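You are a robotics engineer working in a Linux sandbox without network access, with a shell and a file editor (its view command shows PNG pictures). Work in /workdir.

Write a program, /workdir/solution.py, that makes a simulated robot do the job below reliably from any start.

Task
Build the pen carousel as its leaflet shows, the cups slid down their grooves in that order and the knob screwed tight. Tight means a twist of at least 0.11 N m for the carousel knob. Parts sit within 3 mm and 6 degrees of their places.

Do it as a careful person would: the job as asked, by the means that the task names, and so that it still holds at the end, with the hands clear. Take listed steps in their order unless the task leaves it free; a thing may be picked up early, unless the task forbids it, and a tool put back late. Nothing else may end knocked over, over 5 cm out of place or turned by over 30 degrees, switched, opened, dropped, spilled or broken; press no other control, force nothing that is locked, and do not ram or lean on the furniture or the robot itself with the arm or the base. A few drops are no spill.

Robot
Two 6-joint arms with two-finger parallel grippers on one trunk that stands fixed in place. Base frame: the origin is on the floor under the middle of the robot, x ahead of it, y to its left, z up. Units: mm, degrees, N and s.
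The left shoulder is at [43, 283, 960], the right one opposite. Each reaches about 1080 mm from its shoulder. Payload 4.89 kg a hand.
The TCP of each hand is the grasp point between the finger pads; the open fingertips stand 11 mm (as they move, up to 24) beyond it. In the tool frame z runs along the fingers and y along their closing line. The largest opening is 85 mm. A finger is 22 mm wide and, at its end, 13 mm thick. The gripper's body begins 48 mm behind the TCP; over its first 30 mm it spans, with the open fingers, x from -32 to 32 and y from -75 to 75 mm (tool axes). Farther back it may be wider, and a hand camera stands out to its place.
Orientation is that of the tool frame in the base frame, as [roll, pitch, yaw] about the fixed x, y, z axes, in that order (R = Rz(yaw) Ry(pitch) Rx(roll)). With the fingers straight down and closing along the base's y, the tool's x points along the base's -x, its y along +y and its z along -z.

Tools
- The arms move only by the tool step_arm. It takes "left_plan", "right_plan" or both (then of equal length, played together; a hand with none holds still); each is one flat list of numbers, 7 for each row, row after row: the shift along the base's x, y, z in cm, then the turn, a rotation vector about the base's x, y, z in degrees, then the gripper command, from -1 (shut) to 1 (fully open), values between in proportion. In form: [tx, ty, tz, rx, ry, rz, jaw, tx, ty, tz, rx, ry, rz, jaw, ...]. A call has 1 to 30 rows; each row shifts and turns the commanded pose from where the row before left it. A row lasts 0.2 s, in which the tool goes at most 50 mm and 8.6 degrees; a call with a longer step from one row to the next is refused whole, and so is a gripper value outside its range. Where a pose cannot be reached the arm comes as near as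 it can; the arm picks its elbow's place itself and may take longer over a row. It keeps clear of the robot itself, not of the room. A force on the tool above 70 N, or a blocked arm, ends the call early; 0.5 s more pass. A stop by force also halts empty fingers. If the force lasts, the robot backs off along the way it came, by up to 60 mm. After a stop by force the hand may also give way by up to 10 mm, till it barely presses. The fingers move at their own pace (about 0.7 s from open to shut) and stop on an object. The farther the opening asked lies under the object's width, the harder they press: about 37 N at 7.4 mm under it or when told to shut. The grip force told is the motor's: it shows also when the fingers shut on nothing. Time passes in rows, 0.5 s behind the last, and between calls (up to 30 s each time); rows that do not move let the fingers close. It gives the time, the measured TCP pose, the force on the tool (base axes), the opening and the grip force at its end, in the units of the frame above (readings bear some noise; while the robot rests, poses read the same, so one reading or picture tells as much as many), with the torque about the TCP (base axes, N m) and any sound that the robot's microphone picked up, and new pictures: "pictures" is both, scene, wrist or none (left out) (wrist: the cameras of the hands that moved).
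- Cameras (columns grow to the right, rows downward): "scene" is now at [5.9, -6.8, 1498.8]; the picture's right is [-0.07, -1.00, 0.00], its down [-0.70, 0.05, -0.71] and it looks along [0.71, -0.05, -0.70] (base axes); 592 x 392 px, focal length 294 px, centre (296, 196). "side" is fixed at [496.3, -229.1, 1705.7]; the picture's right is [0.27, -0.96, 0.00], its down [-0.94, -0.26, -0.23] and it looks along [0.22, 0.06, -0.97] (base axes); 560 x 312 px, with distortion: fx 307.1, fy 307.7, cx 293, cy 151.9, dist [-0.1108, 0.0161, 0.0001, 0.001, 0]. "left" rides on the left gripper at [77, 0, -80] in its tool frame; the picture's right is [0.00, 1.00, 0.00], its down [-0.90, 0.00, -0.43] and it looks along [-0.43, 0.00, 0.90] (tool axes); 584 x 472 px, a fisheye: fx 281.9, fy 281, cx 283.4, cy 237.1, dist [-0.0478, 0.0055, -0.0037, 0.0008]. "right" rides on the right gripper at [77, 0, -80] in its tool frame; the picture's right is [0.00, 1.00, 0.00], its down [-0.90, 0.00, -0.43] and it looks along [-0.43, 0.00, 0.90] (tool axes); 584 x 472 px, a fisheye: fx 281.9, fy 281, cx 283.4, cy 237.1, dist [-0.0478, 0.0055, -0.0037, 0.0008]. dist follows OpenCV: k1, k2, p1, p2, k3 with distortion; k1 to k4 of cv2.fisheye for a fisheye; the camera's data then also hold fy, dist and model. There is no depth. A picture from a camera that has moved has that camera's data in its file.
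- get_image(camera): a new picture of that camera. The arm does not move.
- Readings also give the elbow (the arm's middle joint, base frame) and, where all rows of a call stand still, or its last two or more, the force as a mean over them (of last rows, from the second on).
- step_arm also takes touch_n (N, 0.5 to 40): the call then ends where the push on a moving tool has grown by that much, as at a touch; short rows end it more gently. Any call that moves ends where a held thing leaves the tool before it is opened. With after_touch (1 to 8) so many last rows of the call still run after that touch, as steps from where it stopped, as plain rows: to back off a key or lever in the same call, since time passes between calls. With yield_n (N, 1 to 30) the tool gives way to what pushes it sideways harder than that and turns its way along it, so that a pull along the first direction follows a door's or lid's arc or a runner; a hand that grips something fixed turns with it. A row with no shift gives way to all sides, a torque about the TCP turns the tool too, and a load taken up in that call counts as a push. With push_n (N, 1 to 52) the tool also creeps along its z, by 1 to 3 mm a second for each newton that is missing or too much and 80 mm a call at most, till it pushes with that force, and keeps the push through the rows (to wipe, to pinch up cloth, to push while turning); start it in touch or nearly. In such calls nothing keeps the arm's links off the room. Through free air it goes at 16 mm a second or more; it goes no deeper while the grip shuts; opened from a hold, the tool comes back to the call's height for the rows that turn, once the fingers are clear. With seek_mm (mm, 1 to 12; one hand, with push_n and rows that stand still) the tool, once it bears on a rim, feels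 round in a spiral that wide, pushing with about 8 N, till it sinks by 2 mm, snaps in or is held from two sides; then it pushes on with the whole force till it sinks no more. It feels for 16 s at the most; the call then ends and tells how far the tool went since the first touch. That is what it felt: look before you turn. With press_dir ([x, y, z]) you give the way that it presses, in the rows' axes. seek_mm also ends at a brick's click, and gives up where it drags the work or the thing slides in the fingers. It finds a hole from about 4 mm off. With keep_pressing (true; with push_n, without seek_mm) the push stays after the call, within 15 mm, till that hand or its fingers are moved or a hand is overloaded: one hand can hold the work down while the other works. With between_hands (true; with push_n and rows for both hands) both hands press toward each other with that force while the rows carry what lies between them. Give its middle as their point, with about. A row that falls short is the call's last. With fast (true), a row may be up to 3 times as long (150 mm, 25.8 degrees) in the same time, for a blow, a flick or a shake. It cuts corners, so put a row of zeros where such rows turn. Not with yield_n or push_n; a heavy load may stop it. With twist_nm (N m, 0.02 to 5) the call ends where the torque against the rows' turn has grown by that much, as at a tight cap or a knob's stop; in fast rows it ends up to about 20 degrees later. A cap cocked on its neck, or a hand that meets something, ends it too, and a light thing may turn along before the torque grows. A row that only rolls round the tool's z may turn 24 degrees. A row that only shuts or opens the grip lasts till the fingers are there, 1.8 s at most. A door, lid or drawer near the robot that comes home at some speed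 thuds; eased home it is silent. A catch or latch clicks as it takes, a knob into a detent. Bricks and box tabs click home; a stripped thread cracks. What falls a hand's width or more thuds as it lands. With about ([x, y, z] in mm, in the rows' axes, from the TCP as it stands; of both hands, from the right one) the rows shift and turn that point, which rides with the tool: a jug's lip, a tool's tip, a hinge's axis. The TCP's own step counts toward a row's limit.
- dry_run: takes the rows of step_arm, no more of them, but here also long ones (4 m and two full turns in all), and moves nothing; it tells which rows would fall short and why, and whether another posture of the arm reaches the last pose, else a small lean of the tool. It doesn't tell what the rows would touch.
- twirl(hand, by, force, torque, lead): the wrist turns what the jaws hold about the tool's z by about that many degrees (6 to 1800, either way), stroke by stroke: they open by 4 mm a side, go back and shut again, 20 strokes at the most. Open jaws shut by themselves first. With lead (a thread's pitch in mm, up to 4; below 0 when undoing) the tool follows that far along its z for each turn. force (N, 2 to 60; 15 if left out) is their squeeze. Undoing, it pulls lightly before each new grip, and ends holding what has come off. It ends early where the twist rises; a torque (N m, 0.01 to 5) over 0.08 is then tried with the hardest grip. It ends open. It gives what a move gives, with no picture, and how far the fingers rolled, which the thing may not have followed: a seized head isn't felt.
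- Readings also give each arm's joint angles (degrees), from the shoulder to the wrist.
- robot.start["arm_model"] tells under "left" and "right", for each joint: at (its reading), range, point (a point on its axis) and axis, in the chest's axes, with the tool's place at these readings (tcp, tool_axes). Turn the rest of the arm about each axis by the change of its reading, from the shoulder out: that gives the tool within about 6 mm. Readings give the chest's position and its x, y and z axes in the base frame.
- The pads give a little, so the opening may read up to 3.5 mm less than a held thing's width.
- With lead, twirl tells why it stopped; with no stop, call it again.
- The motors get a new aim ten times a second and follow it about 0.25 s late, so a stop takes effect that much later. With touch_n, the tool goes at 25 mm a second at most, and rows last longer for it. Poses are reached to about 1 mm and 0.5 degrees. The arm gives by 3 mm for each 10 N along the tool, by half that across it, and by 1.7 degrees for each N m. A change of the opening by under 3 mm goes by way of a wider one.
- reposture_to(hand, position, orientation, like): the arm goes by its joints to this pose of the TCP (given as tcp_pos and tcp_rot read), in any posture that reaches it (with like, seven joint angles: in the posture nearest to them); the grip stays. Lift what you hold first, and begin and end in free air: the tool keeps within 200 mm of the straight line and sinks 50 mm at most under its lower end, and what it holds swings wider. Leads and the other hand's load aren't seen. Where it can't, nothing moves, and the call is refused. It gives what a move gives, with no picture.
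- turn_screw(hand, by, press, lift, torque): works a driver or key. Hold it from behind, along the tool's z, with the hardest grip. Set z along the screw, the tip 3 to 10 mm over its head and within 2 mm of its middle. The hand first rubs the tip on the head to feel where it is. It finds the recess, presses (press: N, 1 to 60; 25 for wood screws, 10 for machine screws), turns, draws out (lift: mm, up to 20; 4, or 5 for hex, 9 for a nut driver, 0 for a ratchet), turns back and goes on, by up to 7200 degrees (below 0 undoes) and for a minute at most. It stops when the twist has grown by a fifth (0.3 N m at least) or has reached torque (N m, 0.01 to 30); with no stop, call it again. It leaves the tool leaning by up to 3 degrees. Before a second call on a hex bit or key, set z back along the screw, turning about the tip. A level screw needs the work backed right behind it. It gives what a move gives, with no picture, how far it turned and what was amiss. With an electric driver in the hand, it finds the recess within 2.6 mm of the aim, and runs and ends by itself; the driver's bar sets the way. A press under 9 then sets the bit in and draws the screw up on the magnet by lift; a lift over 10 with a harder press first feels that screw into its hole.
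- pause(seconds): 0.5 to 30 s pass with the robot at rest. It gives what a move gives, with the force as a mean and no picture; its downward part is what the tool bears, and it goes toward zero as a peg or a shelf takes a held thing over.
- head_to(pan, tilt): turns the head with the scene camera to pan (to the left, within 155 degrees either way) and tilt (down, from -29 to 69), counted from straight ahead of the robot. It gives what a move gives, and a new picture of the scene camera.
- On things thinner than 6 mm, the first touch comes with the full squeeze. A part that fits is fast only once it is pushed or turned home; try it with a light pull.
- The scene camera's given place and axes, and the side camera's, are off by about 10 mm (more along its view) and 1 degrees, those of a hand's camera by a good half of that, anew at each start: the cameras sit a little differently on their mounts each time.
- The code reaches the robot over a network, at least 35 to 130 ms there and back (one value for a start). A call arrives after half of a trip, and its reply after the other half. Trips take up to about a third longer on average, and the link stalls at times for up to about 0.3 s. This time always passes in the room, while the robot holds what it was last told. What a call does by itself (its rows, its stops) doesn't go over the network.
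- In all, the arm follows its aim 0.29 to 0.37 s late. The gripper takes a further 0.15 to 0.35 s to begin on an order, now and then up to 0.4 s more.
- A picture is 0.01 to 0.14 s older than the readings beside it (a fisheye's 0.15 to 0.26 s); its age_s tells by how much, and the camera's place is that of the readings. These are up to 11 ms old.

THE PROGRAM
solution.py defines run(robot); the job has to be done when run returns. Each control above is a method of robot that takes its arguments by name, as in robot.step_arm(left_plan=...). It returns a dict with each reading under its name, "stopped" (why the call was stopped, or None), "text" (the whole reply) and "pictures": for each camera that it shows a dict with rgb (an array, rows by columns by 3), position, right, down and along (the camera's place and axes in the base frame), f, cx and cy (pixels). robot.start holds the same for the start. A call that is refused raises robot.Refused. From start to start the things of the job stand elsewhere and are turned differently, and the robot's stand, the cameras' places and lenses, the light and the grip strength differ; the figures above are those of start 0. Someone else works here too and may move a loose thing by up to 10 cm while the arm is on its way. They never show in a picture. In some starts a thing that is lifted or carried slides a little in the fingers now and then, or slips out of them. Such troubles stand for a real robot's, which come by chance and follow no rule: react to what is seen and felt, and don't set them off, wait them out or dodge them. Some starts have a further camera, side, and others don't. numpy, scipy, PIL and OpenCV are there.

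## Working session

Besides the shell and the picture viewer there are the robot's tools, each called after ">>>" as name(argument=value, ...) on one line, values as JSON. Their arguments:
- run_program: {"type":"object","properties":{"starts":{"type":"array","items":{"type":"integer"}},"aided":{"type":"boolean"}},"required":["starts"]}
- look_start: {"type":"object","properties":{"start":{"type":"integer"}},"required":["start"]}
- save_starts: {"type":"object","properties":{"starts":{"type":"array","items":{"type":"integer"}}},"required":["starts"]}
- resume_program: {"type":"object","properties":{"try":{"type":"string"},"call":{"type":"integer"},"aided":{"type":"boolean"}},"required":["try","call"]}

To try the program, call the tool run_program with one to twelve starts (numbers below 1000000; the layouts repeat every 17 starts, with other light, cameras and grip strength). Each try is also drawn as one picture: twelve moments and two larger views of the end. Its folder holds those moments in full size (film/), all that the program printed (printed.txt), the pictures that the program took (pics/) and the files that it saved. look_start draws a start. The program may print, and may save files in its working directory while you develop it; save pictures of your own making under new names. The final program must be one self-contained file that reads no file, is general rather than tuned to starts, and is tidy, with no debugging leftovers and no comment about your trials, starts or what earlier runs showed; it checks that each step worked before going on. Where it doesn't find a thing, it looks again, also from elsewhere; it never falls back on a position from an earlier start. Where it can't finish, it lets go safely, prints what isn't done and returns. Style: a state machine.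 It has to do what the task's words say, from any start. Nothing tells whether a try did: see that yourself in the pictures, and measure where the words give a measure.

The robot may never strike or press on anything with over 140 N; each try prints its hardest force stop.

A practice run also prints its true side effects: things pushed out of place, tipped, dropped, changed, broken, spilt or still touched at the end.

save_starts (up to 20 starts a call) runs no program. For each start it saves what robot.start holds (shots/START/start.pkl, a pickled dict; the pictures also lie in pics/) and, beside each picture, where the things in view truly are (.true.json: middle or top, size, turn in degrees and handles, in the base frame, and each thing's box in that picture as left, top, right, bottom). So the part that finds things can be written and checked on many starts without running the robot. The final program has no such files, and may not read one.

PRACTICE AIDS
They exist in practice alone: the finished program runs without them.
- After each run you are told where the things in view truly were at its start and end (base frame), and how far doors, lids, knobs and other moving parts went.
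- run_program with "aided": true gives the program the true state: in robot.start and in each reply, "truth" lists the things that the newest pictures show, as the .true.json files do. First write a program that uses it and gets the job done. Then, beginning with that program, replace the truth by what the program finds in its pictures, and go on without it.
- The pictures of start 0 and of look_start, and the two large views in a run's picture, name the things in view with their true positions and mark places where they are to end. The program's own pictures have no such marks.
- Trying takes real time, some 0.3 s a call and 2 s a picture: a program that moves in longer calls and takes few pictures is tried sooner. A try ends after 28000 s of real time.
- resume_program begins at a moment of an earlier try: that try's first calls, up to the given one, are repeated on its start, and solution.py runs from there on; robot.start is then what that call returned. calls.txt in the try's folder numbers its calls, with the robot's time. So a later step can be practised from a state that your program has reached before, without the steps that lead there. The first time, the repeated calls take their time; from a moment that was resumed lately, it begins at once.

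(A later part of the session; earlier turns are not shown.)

```bash
cd /workdir; head -132 runs/027_start154/trace.txt | cut -c1-240
```

```text
[0 t=0] survey left ['foot', 'ring', 'turntable', 'red cup', 'yellow cup', 'teal cup', 'blue cup', 'knob']
   locate foot True [753.22 -26.64 729.91] tilt 0  
   locate ring True [616.75 -29.22 730.03] tilt 0  
   locate turntable True [832.78 171.66 730.33] tilt 0  
   locate red cup True [ 659.61 -267.74  730.21] tilt 0  [ 0.6 -1.1 -0.4 -1.2 -1.8 -2.6 -2.2 -2.6]
   locate yellow cup True [ 637.34 -176.08  730.49] tilt 0  [ 0.1 -1.6 -2.1 -0.9 -2.2 -3.2 -4.1 -4. ]
   locate teal cup True [ 800.57 -166.35  729.65] tilt 0  [ 0.3 -1.2 -2.  -1.2 -4.  -5.2 -5.8 -5.2]
   locate blue cup True [ 888.54 -335.63  729.8 ] tilt 0  [ 0.5 -0.7 -0.7 -0.2 -1.3 -1.9 -2.7 -2.5]
   locate knob True [694.44 158.32 729.8 ] tilt 0  
   table 729.8137170448251 [array([ 70.52,   0.22, -75.23]), array([ 69.41,   1.61, -77.54])]
   plan right ring mounts=True cost 23 lean 0->0 roll 111->115 from [617. -29. 730.] to [753. -27. 746.] cpu 0.6
[44 t=62] approach right ring
   track ring True [0.8  0.89] [616.76 -29.73 730.2 ]  
[49 t=88] take right ring
   # 50 step_arm 5  [616.7, -28.8, 753.4] F [0.1, 0.3, -0.5] M [0.02, 0.0, 0.02] 
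[53 t=95] carry right ring
   load True [0.67 0.88] at [-1.9   0.34 25.2 ] step [-1.05  0.58 -0.89  1.32  1.17 -0.02] w 40.3 
   vantage load at [706. -26. 900.] goal [753. -27. 746.] from [617. -30. 730.]
   track foot True [0.83 0.81] [753.   -26.52 729.7 ]  
[60 t=105] mate right ring
   load True [0.62 0.89] at [-1.88  0.41 25.2 ] step [ 1.93 -2.64  5.19 -2.01 -1.51 -0.12] w 40.3 
   track foot True [0.85 0.85] [753.01 -26.64 729.85]  
   # 69 step_arm 2.5  [754.3, -28.4, 898.4] F [-0.1, 1.1, -0.5] M [-0.01, 0.0, -0.03] depth 7.7
[69 t=117] slide right ring
   # 70 step_arm 8  [754.0, -27.6, 837.0] F [-0.1, 0.4, -1.5] M [0.0, 0.0, 0.01] depth 69.1
[72 t=124] seek right ['ring']
   seated ring True [0.76 0.89] [ 0.12 -0.06 -0.15 -0.02  0.3   0.01]
The ring is in its place.
   plan left turntable mounts=True cost 29 lean 0->0 roll 85->83 from [833. 172. 730.] to [753. -27. 754.] cpu 1.2
[74 t=125] approach right turntable
   track turntable True [0.79 0.74] [832.5  171.41 730.23]  
[81 t=140] take left turntable
   # 82 step_arm 5  [834.2, 173.3, 829.7] F [1.0, -0.5, 1.0] M [0.01, -0.02, 0.05] 
[87 t=150] carry left turntable
   load True [0.75 0.71] at [-0.18  0.68 99.3 ] step [-0.61 -1.18  1.76 -0.05 -0.02 -0.05] w 21.6 
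   vantage load at [799.  64. 901.] goal [753. -27. 754.] from [833. 171. 730.]
   track foot True [0.6  0.69] [753.51 -26.62 730.07]  
[94 t=160] mate left turntable
   load True [0.73 0.69] at [-0.27  0.69 99.35] step [ 0.04  0.88 -1.55  0.03 -0.01 -0.12] w 21.6 
   track foot True [0.6  0.69] [753.52 -26.61 730.09]  
   # 103 step_arm 2.5  [753.8, -27.3, 973.9] F [-0.7, -0.1, -1.8] M [0.0, 0.0, 0.01] depth 6.3
[103 t=173] slide left turntable
   # 104 step_arm 8 STOP [754.0, -26.2, 964.0] F [-0.4, -0.1, -0.5] M [0.0, 0.1, 0.03] depth 16.2
   # 106 step_arm 8  [753.1, -26.9, 855.2] F [0.0, -0.1, -1.9] M [-0.01, 0.03, 0.0] depth 125.0
[108 t=184] seek left ['turntable']
   seated turntable True [0.78 0.52] [-0.    0.02  0.11  0.05  0.03 -0.07]
The turntable is in its place.
[110 t=185] examine left []
   track red cup True [0.78 0.88] [ 659.56 -267.91  730.59]  [ 0.8 -1.1 -0.3 -1.9 -2.6 -3.7 -3.  -3.4]
   plan right red cup mounts=True cost 12 lean 0->0 roll 116->51 from [ 660. -268.  731.] to [768.  22. 760.] cpu 0.1
[116 t=199] approach right red cup
   track red cup True [0.78 0.8 ] [ 659.41 -267.98  730.43]  [ 1.1 -1.1 -0.3 -1.9 -3.  -4.1 -3.2 -3.8]
[121 t=206] take right red cup
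   # 122 step_arm 5  [659.2, -268.7, 831.5] F [-0.6, 0.5, 0.6] M [0.0, 0.01, -0.03] 
[127 t=215] carry right red cup
   load True [0.76 0.78] at [ -0.03   0.36 103.5 ] step [-0.04 -1.34  3.42  0.05 -0.12  0.2 ] w 49.9 
   vantage load at [817.  -7. 829.] goal [768.  22. 760.] from [ 659. -268.  730.]
   track foot True [0.72 0.38] [753.62 -26.53 730.31]  
[134 t=226] mate right red cup
   load True [0.82 0.75] at [ -0.22  -0.18 104.48] step [ 0.49  0.07 -0.38 -0.09 -0.25 -0.52] w 49.9 
   track foot True [0.7  0.42] [753.69 -26.44 730.38]  
   # 142 step_arm 2.5  [768.2, 24.0, 912.6] F [0.2, 0.4, -0.4] M [0.01, -0.05, 0.0] depth 6.0
[142 t=239] slide right red cup
   # 143 step_arm 8  [768.4, 22.2, 863.2] F [-0.9, 0.4, 2.2] M [-0.05, -0.06, 0.01] depth 55.4
[145 t=245] seek right ['red cup']
   seated red cup True [0.84 0.7 ] [-0.76  0.23  0.4   0.17  0.52  0.78]
The red cup is in its place.
[147 t=246] examine right []
   track yellow cup True [0.83 0.88] [ 638.   -175.37  729.57]  [ 1.2 -1.6 -2.1 -1.5 -2.7 -3.9 -4.6 -4.4]
   plan right yellow cup mounts=True cost 28 lean 0->0 roll 98->141 from [ 638. -175.  730.] to [704. -12. 760.] cpu 0.1
[151 t=253] approach right yellow cup
   track yellow cup True [0.81 0.77] [ 637.65 -176.36  730.67]  [ 1.7 -1.6 -2.1 -1.5 -3.3 -4.7 -5.1 -5.2]
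[155 t=259] take right yellow cup
   # 156 step_arm 5  [637.3, -176.3, 818.0] F [0.1, 0.9, -0.4] M [0.0, -0.01, 0.01] 
[158 t=265] carry right yellow cup
carry: stopped in row 4 (right hand): the held thing left the tool; the commanded pose is now the measured one
[161 t=272] recover right yellow cup
[163 t=276] seek right ['yellow cup']
   seated yellow cup False [ 0.03 -1.  ] [-0.15 -0.02  0.97 -0.22  0.13 -2.05]
   track yellow cup False [ 0.07 -1.  ] [ 655.93 -114.37  834.58]  [ 1.7 -1.6 -2.1 -1.5 -3.3 -4.7 -5.1 -5.2]
   locate yellow cup True [ 641.36 -131.51  752.64] tilt 63  [ 1.1  0.   0.  -0.4  0.5 -0.3  0.   0. ]
   track foot True [0.81 0.75] [753.95 -26.62 730.21]  
[165 t=277] examine right []
   track yellow cup True [0.84 0.88] [ 643.13 -132.52  753.11]  [ 1.3  0.   0.  -0.7  0.4 -0.9 -0.2 -0.2]
   plan left foot mounts=False cost 26 lean 0->0 roll 37->31 from [754. -27. 730.] to [792.  52. 730.] cpu 9.0
[169 t=284] approach right foot
   track foot True [0.81 0.82] [753.33 -26.53 730.27]  
[176 t=308] take left foot
   # 177 step_arm 5  [751.6, -28.8, 896.3] F [-0.2, 0.5, -0.3] M [0.02, 0.01, 0.0] 
[180 t=315] carry left foot
[183 t=320] set_down left foot
   load True [0.8  0.84] at [  1.26  -0.15 164.59] step [ 0.57 -0.28 -2.65 -0.42  0.61  1.27] w 7.0 
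   # 186 step_arm 10.64  [791.6, 52.6, 904.5] F [-0.2, -0.1, -15.0] M [0.02, 0.03, 0.01] depth -10.1
   # 187 step_arm 9.64  [790.2, 52.2, 895.6] F [-1.6, -1.6, -6.0] M [0.03, 0.06, -0.01] depth -1.2
[189 t=330] seek left ['foot']
   track foot True [0.77 0.86] [790.98  51.81 730.41]  
   plan left yellow cup mounts=False cost 82 lean 45->17 roll 52->111 from [ 643. -133.  753.] to [ 669. -103.  730.] cpu 3.9
[191 t=331] approach left yellow cup
   track yellow cup True [0.56 0.77] [ 642.   -130.96  752.44]  [ 0.6 -1.  -1.6 -2.2  0.4 -1.2 -0.8 -0.2]
[196 t=342] examine left []
   track yellow cup True [0.62 0.87] [ 647.13 -119.85  745.76]  [ 1.2 -1.  -1.6 -2.6 -0.2 -2.5 -1.5 -0.9]
   plan left yellow cup mounts=False cost 110 lean 34->45 roll 58->126 from [ 647. -120.  746.] to [633. -91. 730.] cpu 3.4
[200 t=349] approach left yellow cup
   track yellow cup True [0.77 0.9 ] [ 643.88 -125.78  742.9 ]  [ 1.2 -1.  -2.2 -2.9 -0.2 -2.9 -2.2 -0.9]
   plan left yellow cup mounts=False cost 71 lean 19->19 roll -103->29 from [ 644. -126.  743.] to [716. -95. 760.] cpu 5.8
[204 t=358] approach left yellow cup
   track yellow cup True [0.66 0.73] [ 640.87 -126.1   756.05]  [ 1.2 -1.  -3.  -3.3 -0.5 -3.5 -3.3 -1.2]
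   plan right yellow cup mounts=False cost 148 lean 39->54 roll 34->64 from [ 641. -126.  756.] to [669. -91. 730.] cpu 2.3
[208 t=372] approach left yellow cup
   track yellow cup True [0.77 0.93] [ 639.49 -126.84  752.95]  [ 1.2 -1.  -3.8 -3.6 -0.5 -3.8 -4.  -1.2]
choose: there is no way to handle the yellow cup
[215 t=390] recover right ['yellow cup']
[217 t=400] seek right ['yellow cup']
   seated yellow cup False [ 0. -1.] [0. 0. 0. 0. 0. 0.]
   track yellow cup True [0.81 0.91] [ 644.9  -130.41  753.71]  [ 1.2 -1.  -3.7 -4.  -0.5 -4.1 -4.1 -1.2]
   plan right yellow cup mounts=False cost 82 lean 23->23 roll -141->-24 from [ 645. -130.  754.] to [ 728. -107.  761.] cpu 5.4
[219 t=402] approach right yellow cup
   track yellow cup True [0.75 0.87] [ 639.39 -126.67  754.71]  [ 1.2 -1.  -4.5 -4.3 -0.5 -4.4 -4.8 -1.2]
choose: there is no way to handle the yellow cup
[225 t=419] recover right ['yellow cup']
[227 t=436] seek right ['yellow cup']
   seated yellow cup False [ 0.04 -1.  ] [ 0.06  0.03 -0.27  0.07  0.48  1.13]
   track yellow cup True [0.76 0.88] [ 643.9  -130.65  757.61]  [ 1.2 -1.  -4.6 -4.6 -0.5 -4.6 -5.  -1.2]
choose: there is no way to handle the yellow cup
[229 t=437] recover right ['yellow cup']
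[230 t=453] seek right ['yellow cup']
   seated yellow cup False [ 0.06 -1.  ] [ 0.09  0.02 -0.3  -0.19  0.68  0.05]
   track yellow cup True [0.76 0.88] [ 644.22 -130.54  758.66]  [ 1.2 -1.  -4.8 -4.9 -0.5 -4.9 -5.2 -1.2]
choose: there is no way to handle the yellow cup
[232 t=454] recover right ['yellow cup']
[233 t=470] seek right ['yellow cup']
   seated yellow cup False [ 0.07 -1.  ] [ 0.12  0.02 -0.3  -0.32  0.97 -0.03]
```

```bash
cd /workdir; cat src/g_job.py
```

```text
# ------------------------------------------------------------------ the job

SURVEY = ((480, 0, 0), (380, -80, 5), (430, 0, 28), (380, 80, 5), (360, 170, -5))    # distance, heading, pitch
PROBES = [(0, 0), (0, 0), (1.3, 0), (0, 1.3), (0, -1.3), (-1.3, 0), (1.5, 1.8), (1.5, -1.8), (-1.5, 1.8), (-1.5, -1.8)]
DOVETAIL_PLAY = 1.5      # a tongue finds its groove best this far outside its final place
TIGHT = 0.2              # N m
MOST_SLIDE = 11          # mm or degrees, of a part in the fingers
MOST_TROUBLES, MOST_STATES = 20, 300


class Job:
    """The state machine. Each state is a method that returns the next state."""

    def __init__(self, robot):
        self.robot, readings = robot, dict(robot.start)
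        self.arms = [Arm(robot, name, readings) for name in ("left", "right")]
        self.arm = self.arms[0]      # the one at work
        self.table = Table()
        self.plan = None
        self.views = []              # of the carousel, while a part is being put on it
        self.load_seen = False       # whether the last look showed the held part
        self.searches = Counter()

    def run(self):
        state, troubles = self.survey, 0
        for _ in range(MOST_STATES):
            try:
                state = state()
            except (Trouble, self.robot.Refused) as trouble:
                print(f"{state.__name__}: {trouble}")
                troubles += 1
                state = self.recover if troubles < MOST_TROUBLES else None
            if state is None:
                break
        self.withdraw()
        for part in self.table.loose:
            print(f"Not done: the {part.name} is not in its place.")
        if not self.table.loose:
            print("The carousel is built and its knob is tight.")

    # ---- moving and looking

    def travel(self, arm, goal):
        for leg in route(self.table, arm, goal):
            arm.follow(leg)

    def park(self, arm):
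        if not arm.parked:
            self.travel(arm, tool_pose([480, 520 * arm.side, 1080], 0))
            arm.parked = True

    def go(self, arm, goal):
        """Brings a hand to a pose, with the other arm out of its way."""
        for other in self.arms:
            if other is not arm:
                self.park(other)
        self.arm, arm.parked = arm, False
        self.travel(arm, goal)

    def look(self):
        view = self.arm.look(self.table.height)
        self.load_seen = self.arm.load is not None and self.arm.measure_load(view)
        return view

    def look_from(self, choices, merit, earlier=(), onward=None):
        self.go(*vantage(self.table, choices, merit, earlier, onward))
        return self.look()

    def look_all_over(self):
        views = []
        for arm in sorted(self.arms, key=lambda arm: arm.parked):
            target = np.array([780, 145 * arm.side - 55, self.table.height + 10])
            for distance, heading, pitch in SURVEY:
                self.go(arm, arm.drawn_in(arm.viewpoint(target, distance, -arm.side * heading, pitch)))
                views.append(self.look())
        return views

    def wanted(self):
        """The lost parts that are needed now or have not been sought yet."""
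        return [part for part in self.table.lost if part in self.table.parts[:2] or not self.searches[part]]

    def holding(self, pose):
        """The tool pose that gives the held part this pose."""
        return pose @ self.arm.load.pose.inverse()

    def held_pose(self):
        return self.arm.tool @ self.arm.load.pose

    def touch(self):
        """The force that tells that the held part rests; a heavy one shakes the readings more."""
        return 4 + 0.4 * min(abs(self.arm.force[2]), 15)

    def check_load(self):
        slide = (self.arm.load.pose @ self.plan.grip).step_from(Pose())
        if not self.load_seen or np.abs(slide).max() > MOST_SLIDE:
            raise Trouble(f"the {self.plan.part.name} does not sit in the fingers as it did")

    def planner(self, **options):
        if self.table.held:
            self.table.held.body, = self.arm.carried(self.arm.tool)
        return Planner(self.table, self.arms, **options)

    def let_go(self):
        """Opens the hand and draws it up; where the part is then remains to be seen."""
        arm, part = self.arm, self.table.held
        part.body, part.lost = part.body.at(self.held_pose()), True
        arm.load = self.table.held = None
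        arm.set_opening(part.opening)
        arm.rise(max(60, hover(part, arm.tool).p[2] - arm.tool.p[2]))

    # ---- states that find things and decide

    def survey(self):
        self.table.calibrate(self.look_all_over(), [arm.mount for arm in self.arms])
        return self.choose

    def choose(self):
        table = self.table
        if not table.surroundings:
            return self.survey
        if not table.loose:
            return None
        if self.wanted():
            return self.seek
        if not (table.held or table.loose[0].facing_is_known):
            return self.examine
        part, self.plan = self.planner().next_plan()
        if self.plan is None:
            part.lost = part is not table.held
            raise Trouble(f"there is no way to handle the {part.name}")
        return self.carry if table.held else self.approach

    def seek(self):
        """Looks for a lost part: from where the hand is, from round its last place, then everywhere."""
        table, part = self.table, self.wanted()[0]
        self.searches[part] += 1
        views = [self.look()]
        while part.body and len(views) < 5:
            if self.find(part, views[-3:]):
                return self.choose
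            middle = np.r_[part.body.middle[:2], table.height + 30]
            area = middle + np.vstack([radius * circle_points(12) for radius in (30, 70, 110)])
            if table.held:
                above = np.r_[middle[:2], self.arm.tool.p[2] - self.held_pose().p[2] + table.height + POST_TOP + 40]
                choices = [(self.arm, Pose(above + shift, self.arm.tool.R)) for shift in square_of_shifts(150, 50)]
            else:
                choices = [(arm, tool) for arm in self.arms for tool in viewpoints(arm, middle, 360, (0, 15))]
            views.append(self.look_from(choices, lambda view: view.shows(area, table.bodies()).mean(), views))
        if table.held:
            raise Trouble(f"the {part.name} cannot be found with a full hand")
        views = self.look_all_over()
        for lost in table.lost:
            self.find(lost, views)
        if part.lost and self.searches[part] > 3:
            print(f"The {part.name} cannot be found.")
            return None
        return self.choose

    def find(self, part, views):
        """Tells whether the views show the part in its seat, near its last pose or somewhere else.
        One that was let go at its seat is looked at from three sides before it is sought elsewhere;
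        one that has fallen onto the carousel may have turned or shifted it."""
        table, base, last = self.table, self.table.base, part.body
        due = part is table.loose[0] and part.name != "knob" and last is not None
        if due and (seat := table.seated(part, views)):
            table.mounted(part, seat)
            print(f"The {part.name} is in its place.")
        elif due and len(views) < 3 and any(np.linalg.norm(seat.p - last.pose.p) < 8 for seat in table.seats(part)):
            return False
        elif not (last and table.track(part, views)):
            if not table.locate(part, views, tumbled=True):
                return False
            if last and part is not base and not base.lost and base.distance(last.middle) < part.plain.radius:
                table.track(base, views)
        self.searches[part] = 0
        return True

    def examine(self):
        """Looks at the next cup from a new side to learn where its tongue is."""
        table, part = self.table, self.table.loose[0]
        tongues = [Body(tongue_shape(part.colour), part.body.pose @ facing) for facing in facings(part.colour)]
        chances = np.exp(part.votes - part.votes[0])

        def merit(view):
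            slant = np.linalg.norm(np.cross(unit(part.body.middle - view.camera.p), part.body.pose.R[:, 2]))
            shown = [len(view.outline(tongue, table.bodies())[0]) for tongue in tongues]
            return ramp(slant, 0.2, 0.6) * ramp(slant, 1.2, 0.8) * chances @ shown

        choices = [(arm, tool) for arm in self.arms for distance in (240, 320)
                   for tool in viewpoints(arm, part.body.middle, distance, (0, 20))]
        part.close_views.append(self.look_from(choices, merit, part.close_views))
        table.track(part, part.close_views[-1:])
        return self.choose

    # ---- states that move a part

    def approach(self):
        table, plan, part = self.table, self.plan, self.plan.part
        planned = part.body.pose
        self.go(plan.arm, hover(part, planned @ plan.grip))
        self.arm.set_opening(part.opening)
        view = self.look()
        table.review(view)
        if not table.track(part, [view]):
            print(f"The {part.name} is not where it was.")
            return self.choose
        if np.abs(part.body.pose.step_from(planned)).max() > 5 or (plan.mounts and not part.facing_is_known):
            return self.choose
        return self.take

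    def take(self):
        arm, part = self.arm, self.plan.part
        tool = part.body.pose @ self.plan.grip
        part.lost = True
        if arm.move(tool, stride=8, touch_n=5):
            if arm.tool.p[2] > tool.p[2] + 3:
                raise Trouble(f"the fingers met something above the {part.name}")
            tool = tool.shifted((arm.tool.p[2] + 1 - tool.p[2]) * UP)
        arm.settle(tool)
        arm.set_opening(0)
        if not -4.5 < arm.width - part.width < (8 if part.is_cup else 3):
            raise Trouble(f"the fingers did not close on the {part.name}")
        arm.load = part.body.at(arm.tool.inverse() @ part.body.pose)
        self.table.held, part.lost = part, False
        if self.table.is_on_post(part):
            return self.screw
        arm.rise(8, stride=2)
        return self.carry

    def carry(self):
        """Takes the part over its goal; on the way to the carousel it looks where that stands now."""
        table, plan, base = self.table, self.plan, self.table.base
        if not plan.mounts:
            self.go(self.arm, self.holding(plan.goal.shifted(25 * UP)))
            return self.set_down
        gate, lifts = self.gate(), (10 - plan.part.entry, 0, 45)
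        choices = [(self.arm, gate.shifted(shift + lift * UP)) for shift in square_of_shifts(135, 45) for lift in lifts]

        def merit(view):
            points = view.outline(base.body, table.bodies(base))[0]
            points = points[points[:, 2] > table.height + (FOOT_TOP + 20) * (len(table.built) > 1)]
            return (np.linalg.norm(points - view.camera.p, axis=1) ** -0.5).sum()

        self.views = [self.look_from(choices, merit, onward=gate)]
        self.check_load()
        return self.mate if self.follow_base() else self.choose

    def follow_base(self):
        """Measures the carousel anew and moves the goal with it; tells whether the plan still holds."""
        base = self.table.base
        before, goal = base.body.pose, self.plan.goal
        if not self.table.track(base, self.views):
            print("The carousel is not where it was.")
            return False
        self.plan.goal = base.body.pose @ before.inverse() @ goal
        return np.abs(self.plan.goal.step_from(goal)).max() < 10

    def at_entry(self, height, offset=(0, 0)):
        """The tool pose that holds the part that high over where it meets its mate."""
        goal, part = self.plan.goal, self.plan.part
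        place = goal.world([offset[0] + DOVETAIL_PLAY * part.is_cup, offset[1], part.entry - part.seat.p[2]])
        return self.holding(Pose(place + height * UP, goal.upright))

    def gate(self):
        """Where the way through the air ends: over the post or, clear of the neighbours, before the groove."""
        return self.at_entry(20, (16 * self.plan.part.is_cup, 0))

    def depth(self):
        return self.at_entry(0).p[2] - self.arm.tool.p[2]

    def mate(self):
        """Lines the part up and feels for the post or the groove, from beside if need be."""
        arm, part = self.arm, self.plan.part
        needed = 1.5 if part.name == "knob" else 3.5
        self.go(arm, self.gate())
        for offset in PROBES:
            arm.move(self.at_entry(8), stride=10)
            self.views[1:] = [self.look()]
            self.check_load()
            if not self.follow_base():
                arm.rise(20)
                return self.choose
            arm.settle(self.at_entry(4, offset))
            for _ in range(3):
                arm.move(arm.aim.shifted((self.depth() - 7) * UP), stride=0.6, touch_n=2.5)
                if self.depth() > -2:
                    break
            if self.depth() > needed:
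                return self.screw if part.name == "knob" else self.slide
            arm.rise(self.depth() + 8, stride=5)
        raise Trouble(f"the {part.name} does not go on")

    def slide(self):
        """Slides the part down to its seat, or as far as the hand has room, and lets it go."""
        table, arm, part = self.table, self.arm, self.plan.part
        tool = self.holding(Pose(self.plan.goal.p, self.plan.goal.upright))
        if not part.is_cup:
            tool = Pose([*arm.aim.p[:2], tool.p[2]], arm.aim.R)
        end = tool.shifted(-2 * UP)
        while end.p[2] < arm.tool.p[2] and table.room(Stance(arm, end, part.opening)) < LEAST_ROOM - 1:
            end = end.shifted(2 * UP)
        for _ in range(4):
            if not arm.move(end, stride=4, touch_n=8) or arm.tool.p[2] < end.p[2] + 4:
                break
            give = np.clip(0.15 * arm.force, -1, 1) * [1, 1, 0]
            arm.move(arm.aim.shifted(give + 2 * UP))
            end = end.shifted(give)
        self.let_go()
        return self.choose

    def set_down(self):
        arm, goal = self.arm, self.plan.goal
        self.look()
        touch = self.touch()
        if not arm.move(self.holding(goal.shifted(10 * UP)), stride=5, touch_n=touch + 1):
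            arm.move(self.holding(goal.shifted(-3 * UP)), stride=1, touch_n=touch)
        if self.load_seen and self.held_pose().p[2] > goal.p[2] + 6:
            raise Trouble("something is in the way on the table")
        self.let_go()
        return self.choose

    def twirl(self, angle, **options):
        """Turns the knob on its thread; tells whether it resisted with the torque asked for."""
        arm, knob = self.arm, self.table.loose[0]
        arm.load = self.table.held = None
        arm.opening, knob.lost = knob.opening, True
        lead = float(np.sign(angle) * THREAD_PITCH)
        return "torque asked for" in arm.call("twirl", hand=arm.name, by=angle, lead=lead, **options)

    def centre_on_knob(self):
        """Measures the knob and centres the open hand on it; gives its height over its seat."""
        table, arm, knob = self.table, self.arm, self.table.loose[0]
        if not table.track(knob, [self.look()], spread=ON_POST):
            raise Trouble("the knob is not seen on the post")
        grip = knob.body.pose.p + (knob.grip + fingertip(knob.width) - knob.depth) * UP
        arm.settle(tool_pose(grip, direction(arm.tool.R[:, 1]) - 90))
        return knob.body.pose.p[2] - table.height - KNOB_SEAT

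    def screw(self):
        """Turns the knob down its thread, two turns at a time, until it is tight."""
        table, knob = self.table, self.table.loose[0]
        knob.body = knob.body.at(Pose(self.held_pose().p))
        for _ in range(7):
            resists = self.twirl(720, force=15, torque=TIGHT)
            gap = self.centre_on_knob()
            if resists and gap < THREAD_LENGTH / 2:
                table.mounted(knob, table.seats(knob)[0])
                return self.choose
            if resists:
                break
        print(f"The knob does not get tight, {gap:.0f} mm above its seat.")
        return self.unscrew

    def unscrew(self):
        """Takes the knob off the post again, to be put on afresh."""
        table, arm, knob = self.table, self.arm, self.table.loose[0]
        for _ in range(7):
            self.twirl(-720, force=30)
            if arm.width < knob.width + 3:
                arm.opening = 0
                grasp = Pose([0, 0, knob.grip + fingertip(knob.width) - knob.depth], FINGERS_DOWN)
                arm.load, table.held, knob.lost = knob.body.at(grasp), knob, False
                raise Trouble("the knob had to be taken off again")
            self.centre_on_knob()
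        raise Trouble("the knob does not come off")

    # ---- states for when something has gone wrong

    def recover(self):
        """Draws the hand up. A part that is still in it is set down, to be taken afresh."""
        table, arm, part = self.table, self.arm, self.table.held
        if not part:
            arm.set_opening(max(arm.opening, min(arm.width + SPREAD, WIDE_OPEN)))
            arm.rise(max(1, table.height + SAFE_HEIGHT - arm.tool.p[2]))
            return self.choose
        if arm.width > part.width - 6:
            planner = self.planner(reserved=[] if self.plan.mounts else [part.body.at(self.plan.goal)])
            site = table.base.body.pose.p
            if plan := planner.next_plan()[1] if part is table.base else planner.setting_down_plan(part, site):
                self.plan = plan
                return self.carry
            self.lower()
        self.let_go()
        return self.choose

    def lower(self):
        """Lowers the held part until it rests on something."""
        arm = self.arm
        arm.move(arm.aim.shifted((self.table.height - 30 - self.held_pose().p[2]) * UP), stride=4, touch_n=self.touch())

    def withdraw(self):
        """Sets down what the hand still holds and takes the hands clear."""
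        for step in [self.lower, self.let_go] * bool(self.table.held) + [partial(self.park, arm) for arm in self.arms]:
            try:
                step()
            except (Trouble, self.robot.Refused) as trouble:
                print(f"While taking the hands clear: {trouble}")


def run(robot):
    Job(robot).run()
```

View /workdir/runs/027_start154/film.png

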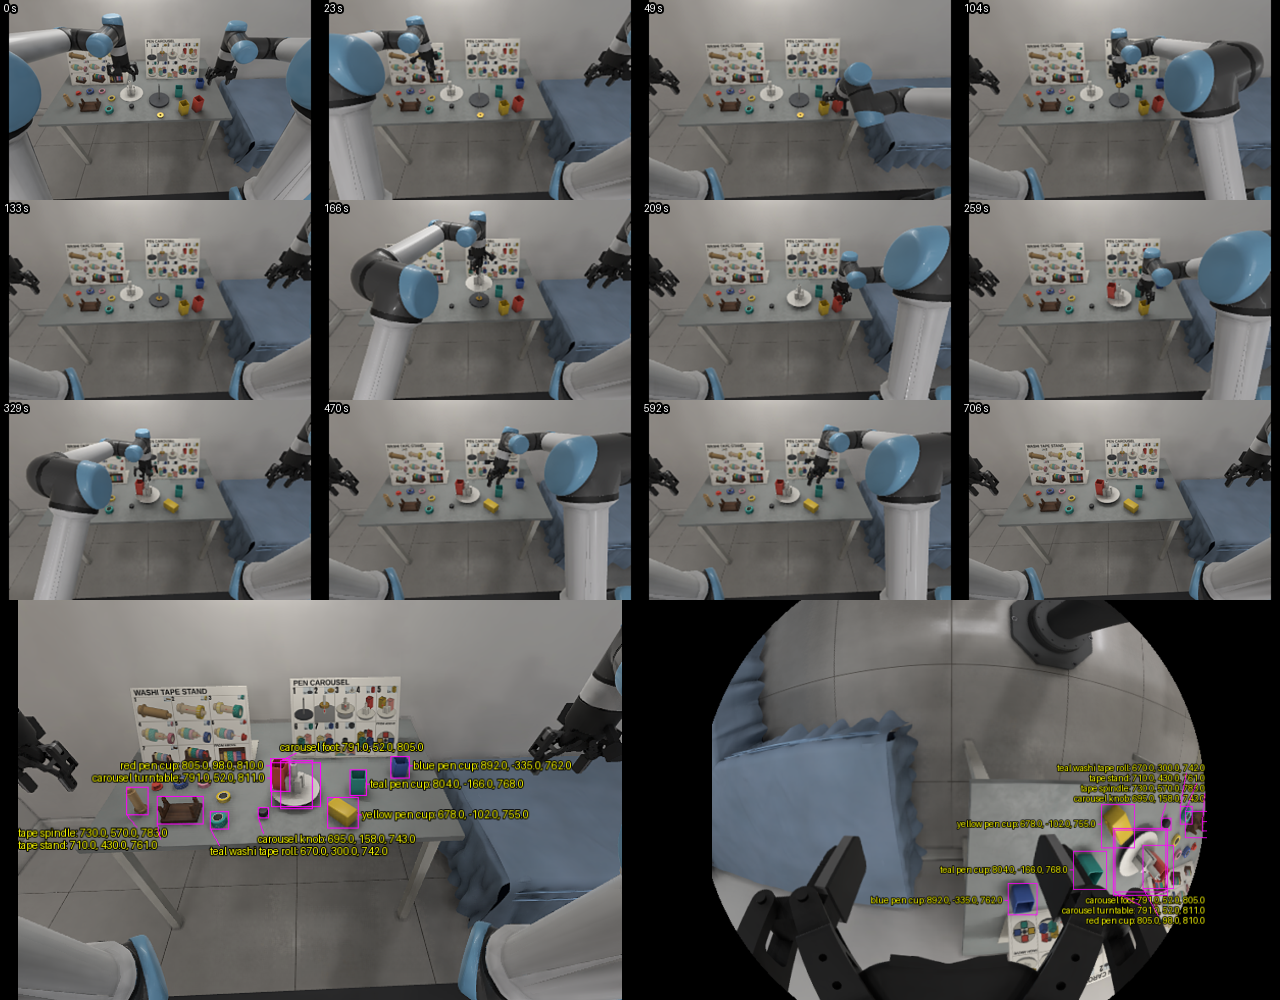

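```bash
cd /workdir; cat src/e_table.py; cat dev/replan.py; cat dev/views.py | head -80
```

```text
# ------------------------------------------------------------------ what is known of the table

USUAL_TABLE_HEIGHT = 730.0    # a first guess; the survey measures it
STANDING = (15, 15, 0.4, 0.15, 0.15, 10)    # spreads of a part's pose
TUMBLED = (10, 10, 5, 10, 10, 10)
SEATED = (0.5, 0.5, 5, 1, 1, 3)
ON_POST = (2, 2, 5, 1, 1, 3)


def lying_turns(part):
    """The turns from upright in which a part can come to rest."""
    if part.name == "turntable":
        return [turn([0, tilt, 0]) @ spin(angle) for tilt in (25, 126) for angle in (0, 45)]
    return [turn([0, tilt, 0]) for tilt in ((90,) if part.is_cup else (90, 180) if part.name == "knob" else ())]


def leaning_poses():
    """The poses, in the foot's frame, in which the turntable leans on the post with its rim on the table."""
    leaning = [Pose([5, 0, 0] - PLATE_RADIUS * turn([0, 180 - tilt, 0])[:, 0], turn([0, tilt, 0]) @ spin(angle))
               for tilt in (40, 50, 60, 68) for angle in (0, 45)]
    return [Pose(R=spin(angle)) @ pose for angle in range(0, 360, 10) for pose in leaning]


def resting(shape, place, R, floor):
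    """The pose with the shape's middle over the place and its lowest point on the floor."""
    return Pose([*(place - R @ shape.middle)[:2], floor - (shape.skin @ R[2]).min()], R)


def wedge(toward, start, slope, height, table):
    """Unknown ground that rises away from the parts, beyond start in the direction toward."""
    profile = [(start, 0), (start + slope * height, height), (start + 400, height), (start + 400, 0)]
    corners = [(x, y, table + z) for x, z in profile for y in (-1200, 1200)]
    return Body(Shape([Solid(corners)]), Pose(R=spin(toward)))


class Table:
    """The table's height, the growing carousel (base) and the parts that are still loose."""

    def __init__(self):
        self.height = USUAL_TABLE_HEIGHT
        self.base, *self.loose = kit()
        self.built = []
        self.held = None
        self.clutter = np.zeros((0, 3))    # points of the table that foreign things cover
        self.footprints = np.zeros((0, 2))
        self.ground = None       # the sides of the footprints' hull
        self.surroundings = []

    @property
    def parts(self):
        return [self.base, *self.loose]

    @property
    def lost(self):
        return [part for part in self.parts if part.lost]

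    @property
    def lying(self):
        """The loose parts whose places on the table are known."""
        return [part for part in self.loose if not part.lost and part is not self.held]

    def stands_on(self, site):
        return np.linalg.norm(site - self.base.body.pose.p) < 6

    def is_on_post(self, part):
        offset = part.body.pose.p - self.base.body.pose.p
        return part.name == "knob" and np.hypot(*offset[:2]) < 8 and offset[2] > KNOB_SEAT - 8

    def bodies(self, *but):
        return [part.body for part in self.parts if not part.lost and part not in (*but, self.held)]

    def calibrate(self, views, mounts):
        """Finds the cameras' mounts, the table's height and the parts from views of them all."""
        priors = {mount: Prior(mount.pose, (6, 6, 9, 0.8, 0.8, 0.8)) for mount in mounts}
        priors.update({view: Prior(view.pose, (0.25, 0.25, 0.25, 0.03, 0.03, 0.03)) for view in views})

        def adjust(bodies, reaches):
            own = {body: Prior(body.pose, (20, 20, 10, 0.1, 0.1, 20)) for body in bodies}
            fit(bodies, views, {**priors, **own}, reaches)
            self.height = np.median([body.pose.p[2] for body in bodies])

        places = {part: blobs(part.plain, views, self.height, 4) for part in self.parts}
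        rough = []
        for part in self.parts:
            if part.plain.radius > 40 and len(places[part]):
                poses = [Pose(place, R) for place in places[part][:2] for R in self.turns(part)]
                pose = search(part.plain, poses, square_of_shifts(21, 3), views, each_alone=True)[0][1]
                rough.append(Body(part.plain, pose))
        if len(rough) < 3:
            raise Trouble("too few parts are in sight to calibrate the cameras")
        adjust(rough, (16, 10, 6, 4, 3, 2))
        found = [part for part in self.parts if self.locate(part, views, places[part])]
        if len(found) < 4:
            raise Trouble("the pictures do not agree with each other")
        adjust([part.body for part in found], (4, 3, 2, 1.5, 1.5))
        for part in found:
            self.put(part, part.body.pose.shifted((self.height - part.body.pose.p[2]) * UP), views)
        self.map_clutter(views)

    def map_clutter(self, views):
        points = self.points(8.0)
        shown = np.array([view.shows(points, self.bodies()) for view in views])
        coloured = np.array([sample(view.hsv, view.pixels(points))[:, 1] > 0.3 for view in views])
        points = points[(shown & coloured).sum(0) > 0.5 * shown.sum(0) + 0.5]
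        self.clutter = points[np.all([body.shape.distance(body.pose.local(points)) > 8 for body in self.bodies()], 0)]

    @staticmethod
    def turns(part):
        return [spin(angle) for angle in range(0, part.period or 1, 10)]

    def put(self, part, pose, views):
        """Takes note of a part that has been found anew."""
        part.body, part.lost = Body(part.plain, pose), False
        part.votes, part.close_views = np.zeros(8), []
        self.vote(part, views)
        self.footprints = np.vstack([self.footprints, part.body.skin[:, :2]])
        self.ground = ConvexHull(self.footprints).equations
        far, left, right = self.footprints[:, 0].max(), self.footprints[:, 1].max(), -self.footprints[:, 1].min()
        self.surroundings = [wedge(0, far + 15, 0.45, 280, self.height),
                             wedge(90, left + 30, 1, 115, self.height), wedge(-90, right + 30, 1, 115, self.height)]

    def vote(self, part, views):
        """Adds what the views tell of a cup's facing, and turns its frame to the likeliest one."""
        if part.is_cup:
            votes = part.votes + facing_votes(Body(part.plain, part.body.pose), part.colour, views, self.bodies(part))
            turns = np.array([facing.R for facing in facings(part.colour)])
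            best = facings(part.colour)[votes.argmax()]
            part.votes = votes[np.einsum("aij,bij->ab", best.R @ turns, turns).argmax(1)]
            shape = part.plain + tongue_shape(part.colour) if part.facing_is_known else part.plain
            part.body = Body(shape, part.body.pose @ best)

    def locate(self, part, views, places=None, tumbled=False):
        """Seeks a part all over the table, upright or also tumbled; tells whether it was found."""
        shape, others = part.plain, self.bodies(part)
        if places is None:
            places = [place for place in blobs(shape, views, self.height, 8)
                      if not part.body or np.sum(np.linalg.norm(self.clutter - place, axis=1) < 30) < 8][:4]
        best, best_merit = None, 0.6
        for poses, reach, spread in self.guesses(part, places, tumbled):
            standing = spread is STANDING
            for _, pose in search(shape, poses, square_of_shifts(reach), views, others)[:1 if standing else 3]:
                body = Body(shape, pose)
                fit([body], views, {body: Prior(pose, spread)}, FINE if standing else COARSE, others)
                merit = edge_support(body, views, others) - 0.03 * (not standing)
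                possible = body.skin[:, 2].min() > self.height - 6
                if merit > best_merit and possible and colour_support(body, views, others) > 0.35:
                    best, best_merit = body, merit
            if best_merit > 0.78:
                break
        if best:
            self.put(part, best.pose, views)
        return best is not None

    def guesses(self, part, places, tumbled):
        """Sets of poses that a part may have at the places, each with how far off they may be and their spread."""
        if tumbled and part.name == "turntable" and not self.base.lost:
            yield [self.base.body.pose @ pose for pose in leaning_poses()], 8, TUMBLED
        for place in places:
            for floor, spread in itertools.product(self.floors(part, place), (STANDING, TUMBLED)[:1 + tumbled]):
                yield [Pose([*place[:2], floor], R) for R in self.turns(part)], 10 + part.plain.radius // 8 * 2, spread
            for lying in lying_turns(part) if tumbled else []:
                turns = [spin(angle) @ lying for angle in range(0, 360, 10)]
                yield [resting(part.plain, place, R, self.height) for R in turns], 24, TUMBLED

    def floors(self, part, place):
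        """The heights on which a part may stand at a place: the table, or the carousel's disc."""
        if part is self.base or self.base.lost or np.hypot(*(place - self.base.body.pose.p)[:2]) > PLATE_RADIUS:
            return [self.height]
        return [self.height, self.height + FOOT_TOP + (RING_HEIGHT + PLATE_TOP) * (len(self.built) > 1)]

    def track(self, part, views, spread=TUMBLED):
        """Measures a part near its last pose; tells whether it is still there.
        The turntable may have spun, and the knob's two ends may have been mistaken for each other."""
        shape, poses, others = part.body.shape, [part.body.pose], self.bodies(part)
        if part is self.base and part.period:
            spun = [poses[0] @ Pose(R=spin(angle)) for angle in range(-40, 41, 4)]
            poses = [search(shape, spun, square_of_shifts(2), views, others)[0][1]]
        if part.name == "knob" and not self.is_on_post(part):
            poses.append(poses[0] @ Pose(KNOB_HEIGHT * UP, turn([180, 0, 0])))
        bodies = [Body(shape, pose) for pose in poses]
        for body in bodies:
            prior = Prior(body.pose, spread)
            if body.pose.tilt < 4 and body.pose.p[2] < self.height + 3:
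                prior = Prior(Pose([*body.pose.p[:2], self.height], body.pose.upright), STANDING)
            fit([body], views, {body: prior}, COARSE, others)
        body = max(bodies, key=lambda body: edge_support(body, views, others))
        part.lost = not is_shown(body, views, others, 0.45 if part is self.base else 0.5)
        if not part.lost:
            part.body = body
            self.vote(part, views)
        return not part.lost

    def seats(self, part):
        """The places that the next part may take on the carousel."""
        first_cup = part.is_cup and not self.built[-1].is_cup
        angles = range(0, 360, 90 if first_cup else 360 if part.is_cup else 15)
        return [self.base.body.pose @ Pose(R=spin(angle)) @ part.seat for angle in angles]

    def seated(self, part, views):
        """The seat in which the views show the part, or None. The carousel may have turned a little."""
        base, others = self.base.body, self.bodies(part, self.base)
        seats = self.seats(part)[:None if part.period else 1]
        seat = search(part.plain, seats, square_of_shifts(0), views, others)[0][1]
        whole = Body(base.shape.placed(seat.inverse() @ base.pose) + part.plain, seat)
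        spread = (3, 3, *STANDING[2:]) if self.built or part.period else (1, 1, 0.4, 0.15, 0.15, 0.01)
        fit([whole], views, {whole: Prior(seat, spread)}, (6, 4, *FINE), others)
        base = base.at(whole.pose @ seat.inverse() @ base.pose)
        body = Body(part.plain, whole.pose)
        fit([body], views, {body: Prior(whole.pose, SEATED)}, FINE, [base, *others])
        error = np.abs(body.pose.step_from(whole.pose))
        fits = error[:3].max() < 2.3 and error[3:].max() < 4 and body.pose.p[2] < self.height + part.seat.p[2] + 3.5
        stayed = np.linalg.norm(base.pose.p - self.base.body.pose.p) < 3.5
        if not (fits and stayed and is_shown(body, views, [base, *others], 0.55)):
            return None
        if part.is_cup:
            votes = facing_votes(body, part.colour, views, [base, *others])
            if votes[0] < votes.max() - 0.6:
                return None
        self.base.body = base
        return whole.pose

    def review(self, view):
        """Marks as lost the parts that the view should show and does not."""
        for part in self.parts:
            if part.lost or part is self.held or np.linalg.norm(part.body.middle - view.camera.p) > 400:
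                continue
            others = self.bodies(part)
            whole = len(part.body.shape.outline(part.body.pose.local(view.camera.p))[0])
            if len(view.outline(part.body, others)[0]) > 0.7 * whole:
                part.lost = search(part.body.shape, [part.body.pose], square_of_shifts(3, 1), [view], others)[0][0] < 0.3

    def room(self, stance, but=()):
        """The least gap, up to 40 mm, between an arm and anything else."""
        return min([stance.bottom - self.height, *map(stance.gap, self.bodies(*but) + self.surroundings)])

    def inside(self, points):
        """How far the points lie within the ground that the parts have covered."""
        return -(points[..., :2] @ self.ground[:, :2].T + self.ground[:, 2]).max(-1)

    def points(self, spacing):
        return grid(*(np.arange(*span, spacing) for span in WORK_AREA), [self.height])

    def places(self, radius):
        """Points where a thing of that radius stands on that ground."""
        points = self.points(12.0)
        return points[self.inside(points) > radius]

    def peril(self, body):
        """From 1 upward: how bad a fall would be, from that height, onto other things or off the known ground."""
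        skin, middle = body.skin, body.middle
        radius = np.hypot(*(skin - middle)[:, :2].T).max()
        gap = min([100, *(np.hypot(*(other.skin - middle)[:, :2].T).min() - radius for other in self.bodies())])
        fall = max(0, skin[:, 2].min() - self.height)
        return (1 + fall / 40) * (1 + 3 * ramp(gap, 30, -10) + 3 * ramp(self.inside(middle) - radius / 2, 50, -30))

    def mounted(self, part, seat):
        """Adds the part to the carousel, whose frame turns so that the part has its own seat."""
        frame = seat @ part.seat.inverse()
        added = part.plain + tongue_shape(part.colour) if part.is_cup else part.plain
        self.base.plain = self.base.plain.placed(frame.inverse() @ self.base.body.pose) + added.placed(part.seat)
        self.base.body = Body(self.base.plain, frame)
        self.base.period = 360 if part.is_cup else max(self.base.period, part.period)
        if part.name == "turntable":
            self.base.width, self.base.grip, self.base.depth = 8, POST_TOP - 6, 5
        self.loose.remove(part)
        self.built.append(part)


"""replan.py RUN_DIR N [script]: replays next_plan on a dumped state"""
import sys, glob, pickle, time
exec(''.join(open(f).read() for f in sorted(glob.glob('/workdir/src/*.py'))))
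np.set_printoptions(precision=1, suppress=True, linewidth=200)
class U(pickle.Unpickler):
    def find_class(s, m, n): return globals()[n] if n in globals() and not m.startswith(('numpy','builtins','copyreg')) else super().find_class(m, n)
    def persistent_load(s, n): return globals()[n]
def load(d, n): return U(open(f'/workdir/runs/{d}/plan_{n}.pkl', 'rb')).load()
def show(p):
    if not p: return print(None)
    a = p.part.body.pose @ p.grip; b = p.goal @ p.grip
    print(p.arm.name, p.part.name, p.mounts, 'cost %.0f lean %.0f->%.0f' % (p.cost, lean(a), lean(b)), p.part.body.pose.p, 'tilt %.0f' % p.part.body.pose.tilt, '->', p.goal.p, 'tilt %.0f' % p.goal.tilt, 'dir %.0f' % direction(p.goal.R[:, 2]))
if __name__ == '__main__':
    table, arms = load(*sys.argv[1:3])
    if len(sys.argv) > 3: exec(open(sys.argv[3]).read())
    else:
        t = time.time(); part, plan = Planner(table, arms).next_plan(); print(part.name, end=' '); show(plan); print('%.1f s' % (time.time() - t))
"""Rebuilds calibrated views of a recorded run: R = Replay('021_start0'); R.view(i); R.truth(i)"""
import sys, glob, os, time
sys.path.insert(0, '/workdir/dev')
from data import records, save, tile
exec(''.join(open(f).read() for f in sorted(glob.glob('/workdir/src/*.py'))))
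np.set_printoptions(precision=2, suppress=True, linewidth=200)
TRUE_NAMES = {'foot': 'carousel foot', 'ring': 'bearing ring', 'turntable': 'carousel turntable', 'knob': 'carousel knob', **{c + ' cup': c + ' pen cup' for c in CUP_HEIGHTS}}
class Replay:
    def __init__(s, d):
        s.rec = records(d); s.readings = dict(s.rec[0][2])
        s.arms = {h: Arm(None, h, s.readings) for h in ('left', 'right')}; s.table = Table()
        s.shots = [i for i, r in enumerate(s.rec) if r[0] == 'get_image']
        s.table.calibrate([s.view(i) for i in s.shots[:10]], [a.mount for a in s.arms.values()])
        s.part = {p.name: p for p in s.table.parts}
    def view(s, i):
        assert s.rec[i][0] == 'get_image', [k for k in s.shots if abs(k - i) < 8]
        h = s.rec[i][1]['camera']; s.readings.update(s.rec[i - 1][2]); a = s.arm = s.arms[h]
        return View(s.rec[i][2]['pictures'][h], a.tool, a.mount, a.width, s.table.height)
    def truth(s, i): return {t['name']: t for t in s.rec[i][2].get('truth') or []}
def draw(view, bodies, scale=2):
    im = cv2.resize(view.picture['rgb'], None, fx=scale, fy=scale, interpolation=cv2.INTER_CUBIC)
    for b in bodies:
        for p in view.outline(b)[1]: cv2.circle(im, tuple(((p + .5) * scale).astype(int)), 1, (255, 0, 255), -1)
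    return im[::-1, ::-1]
```

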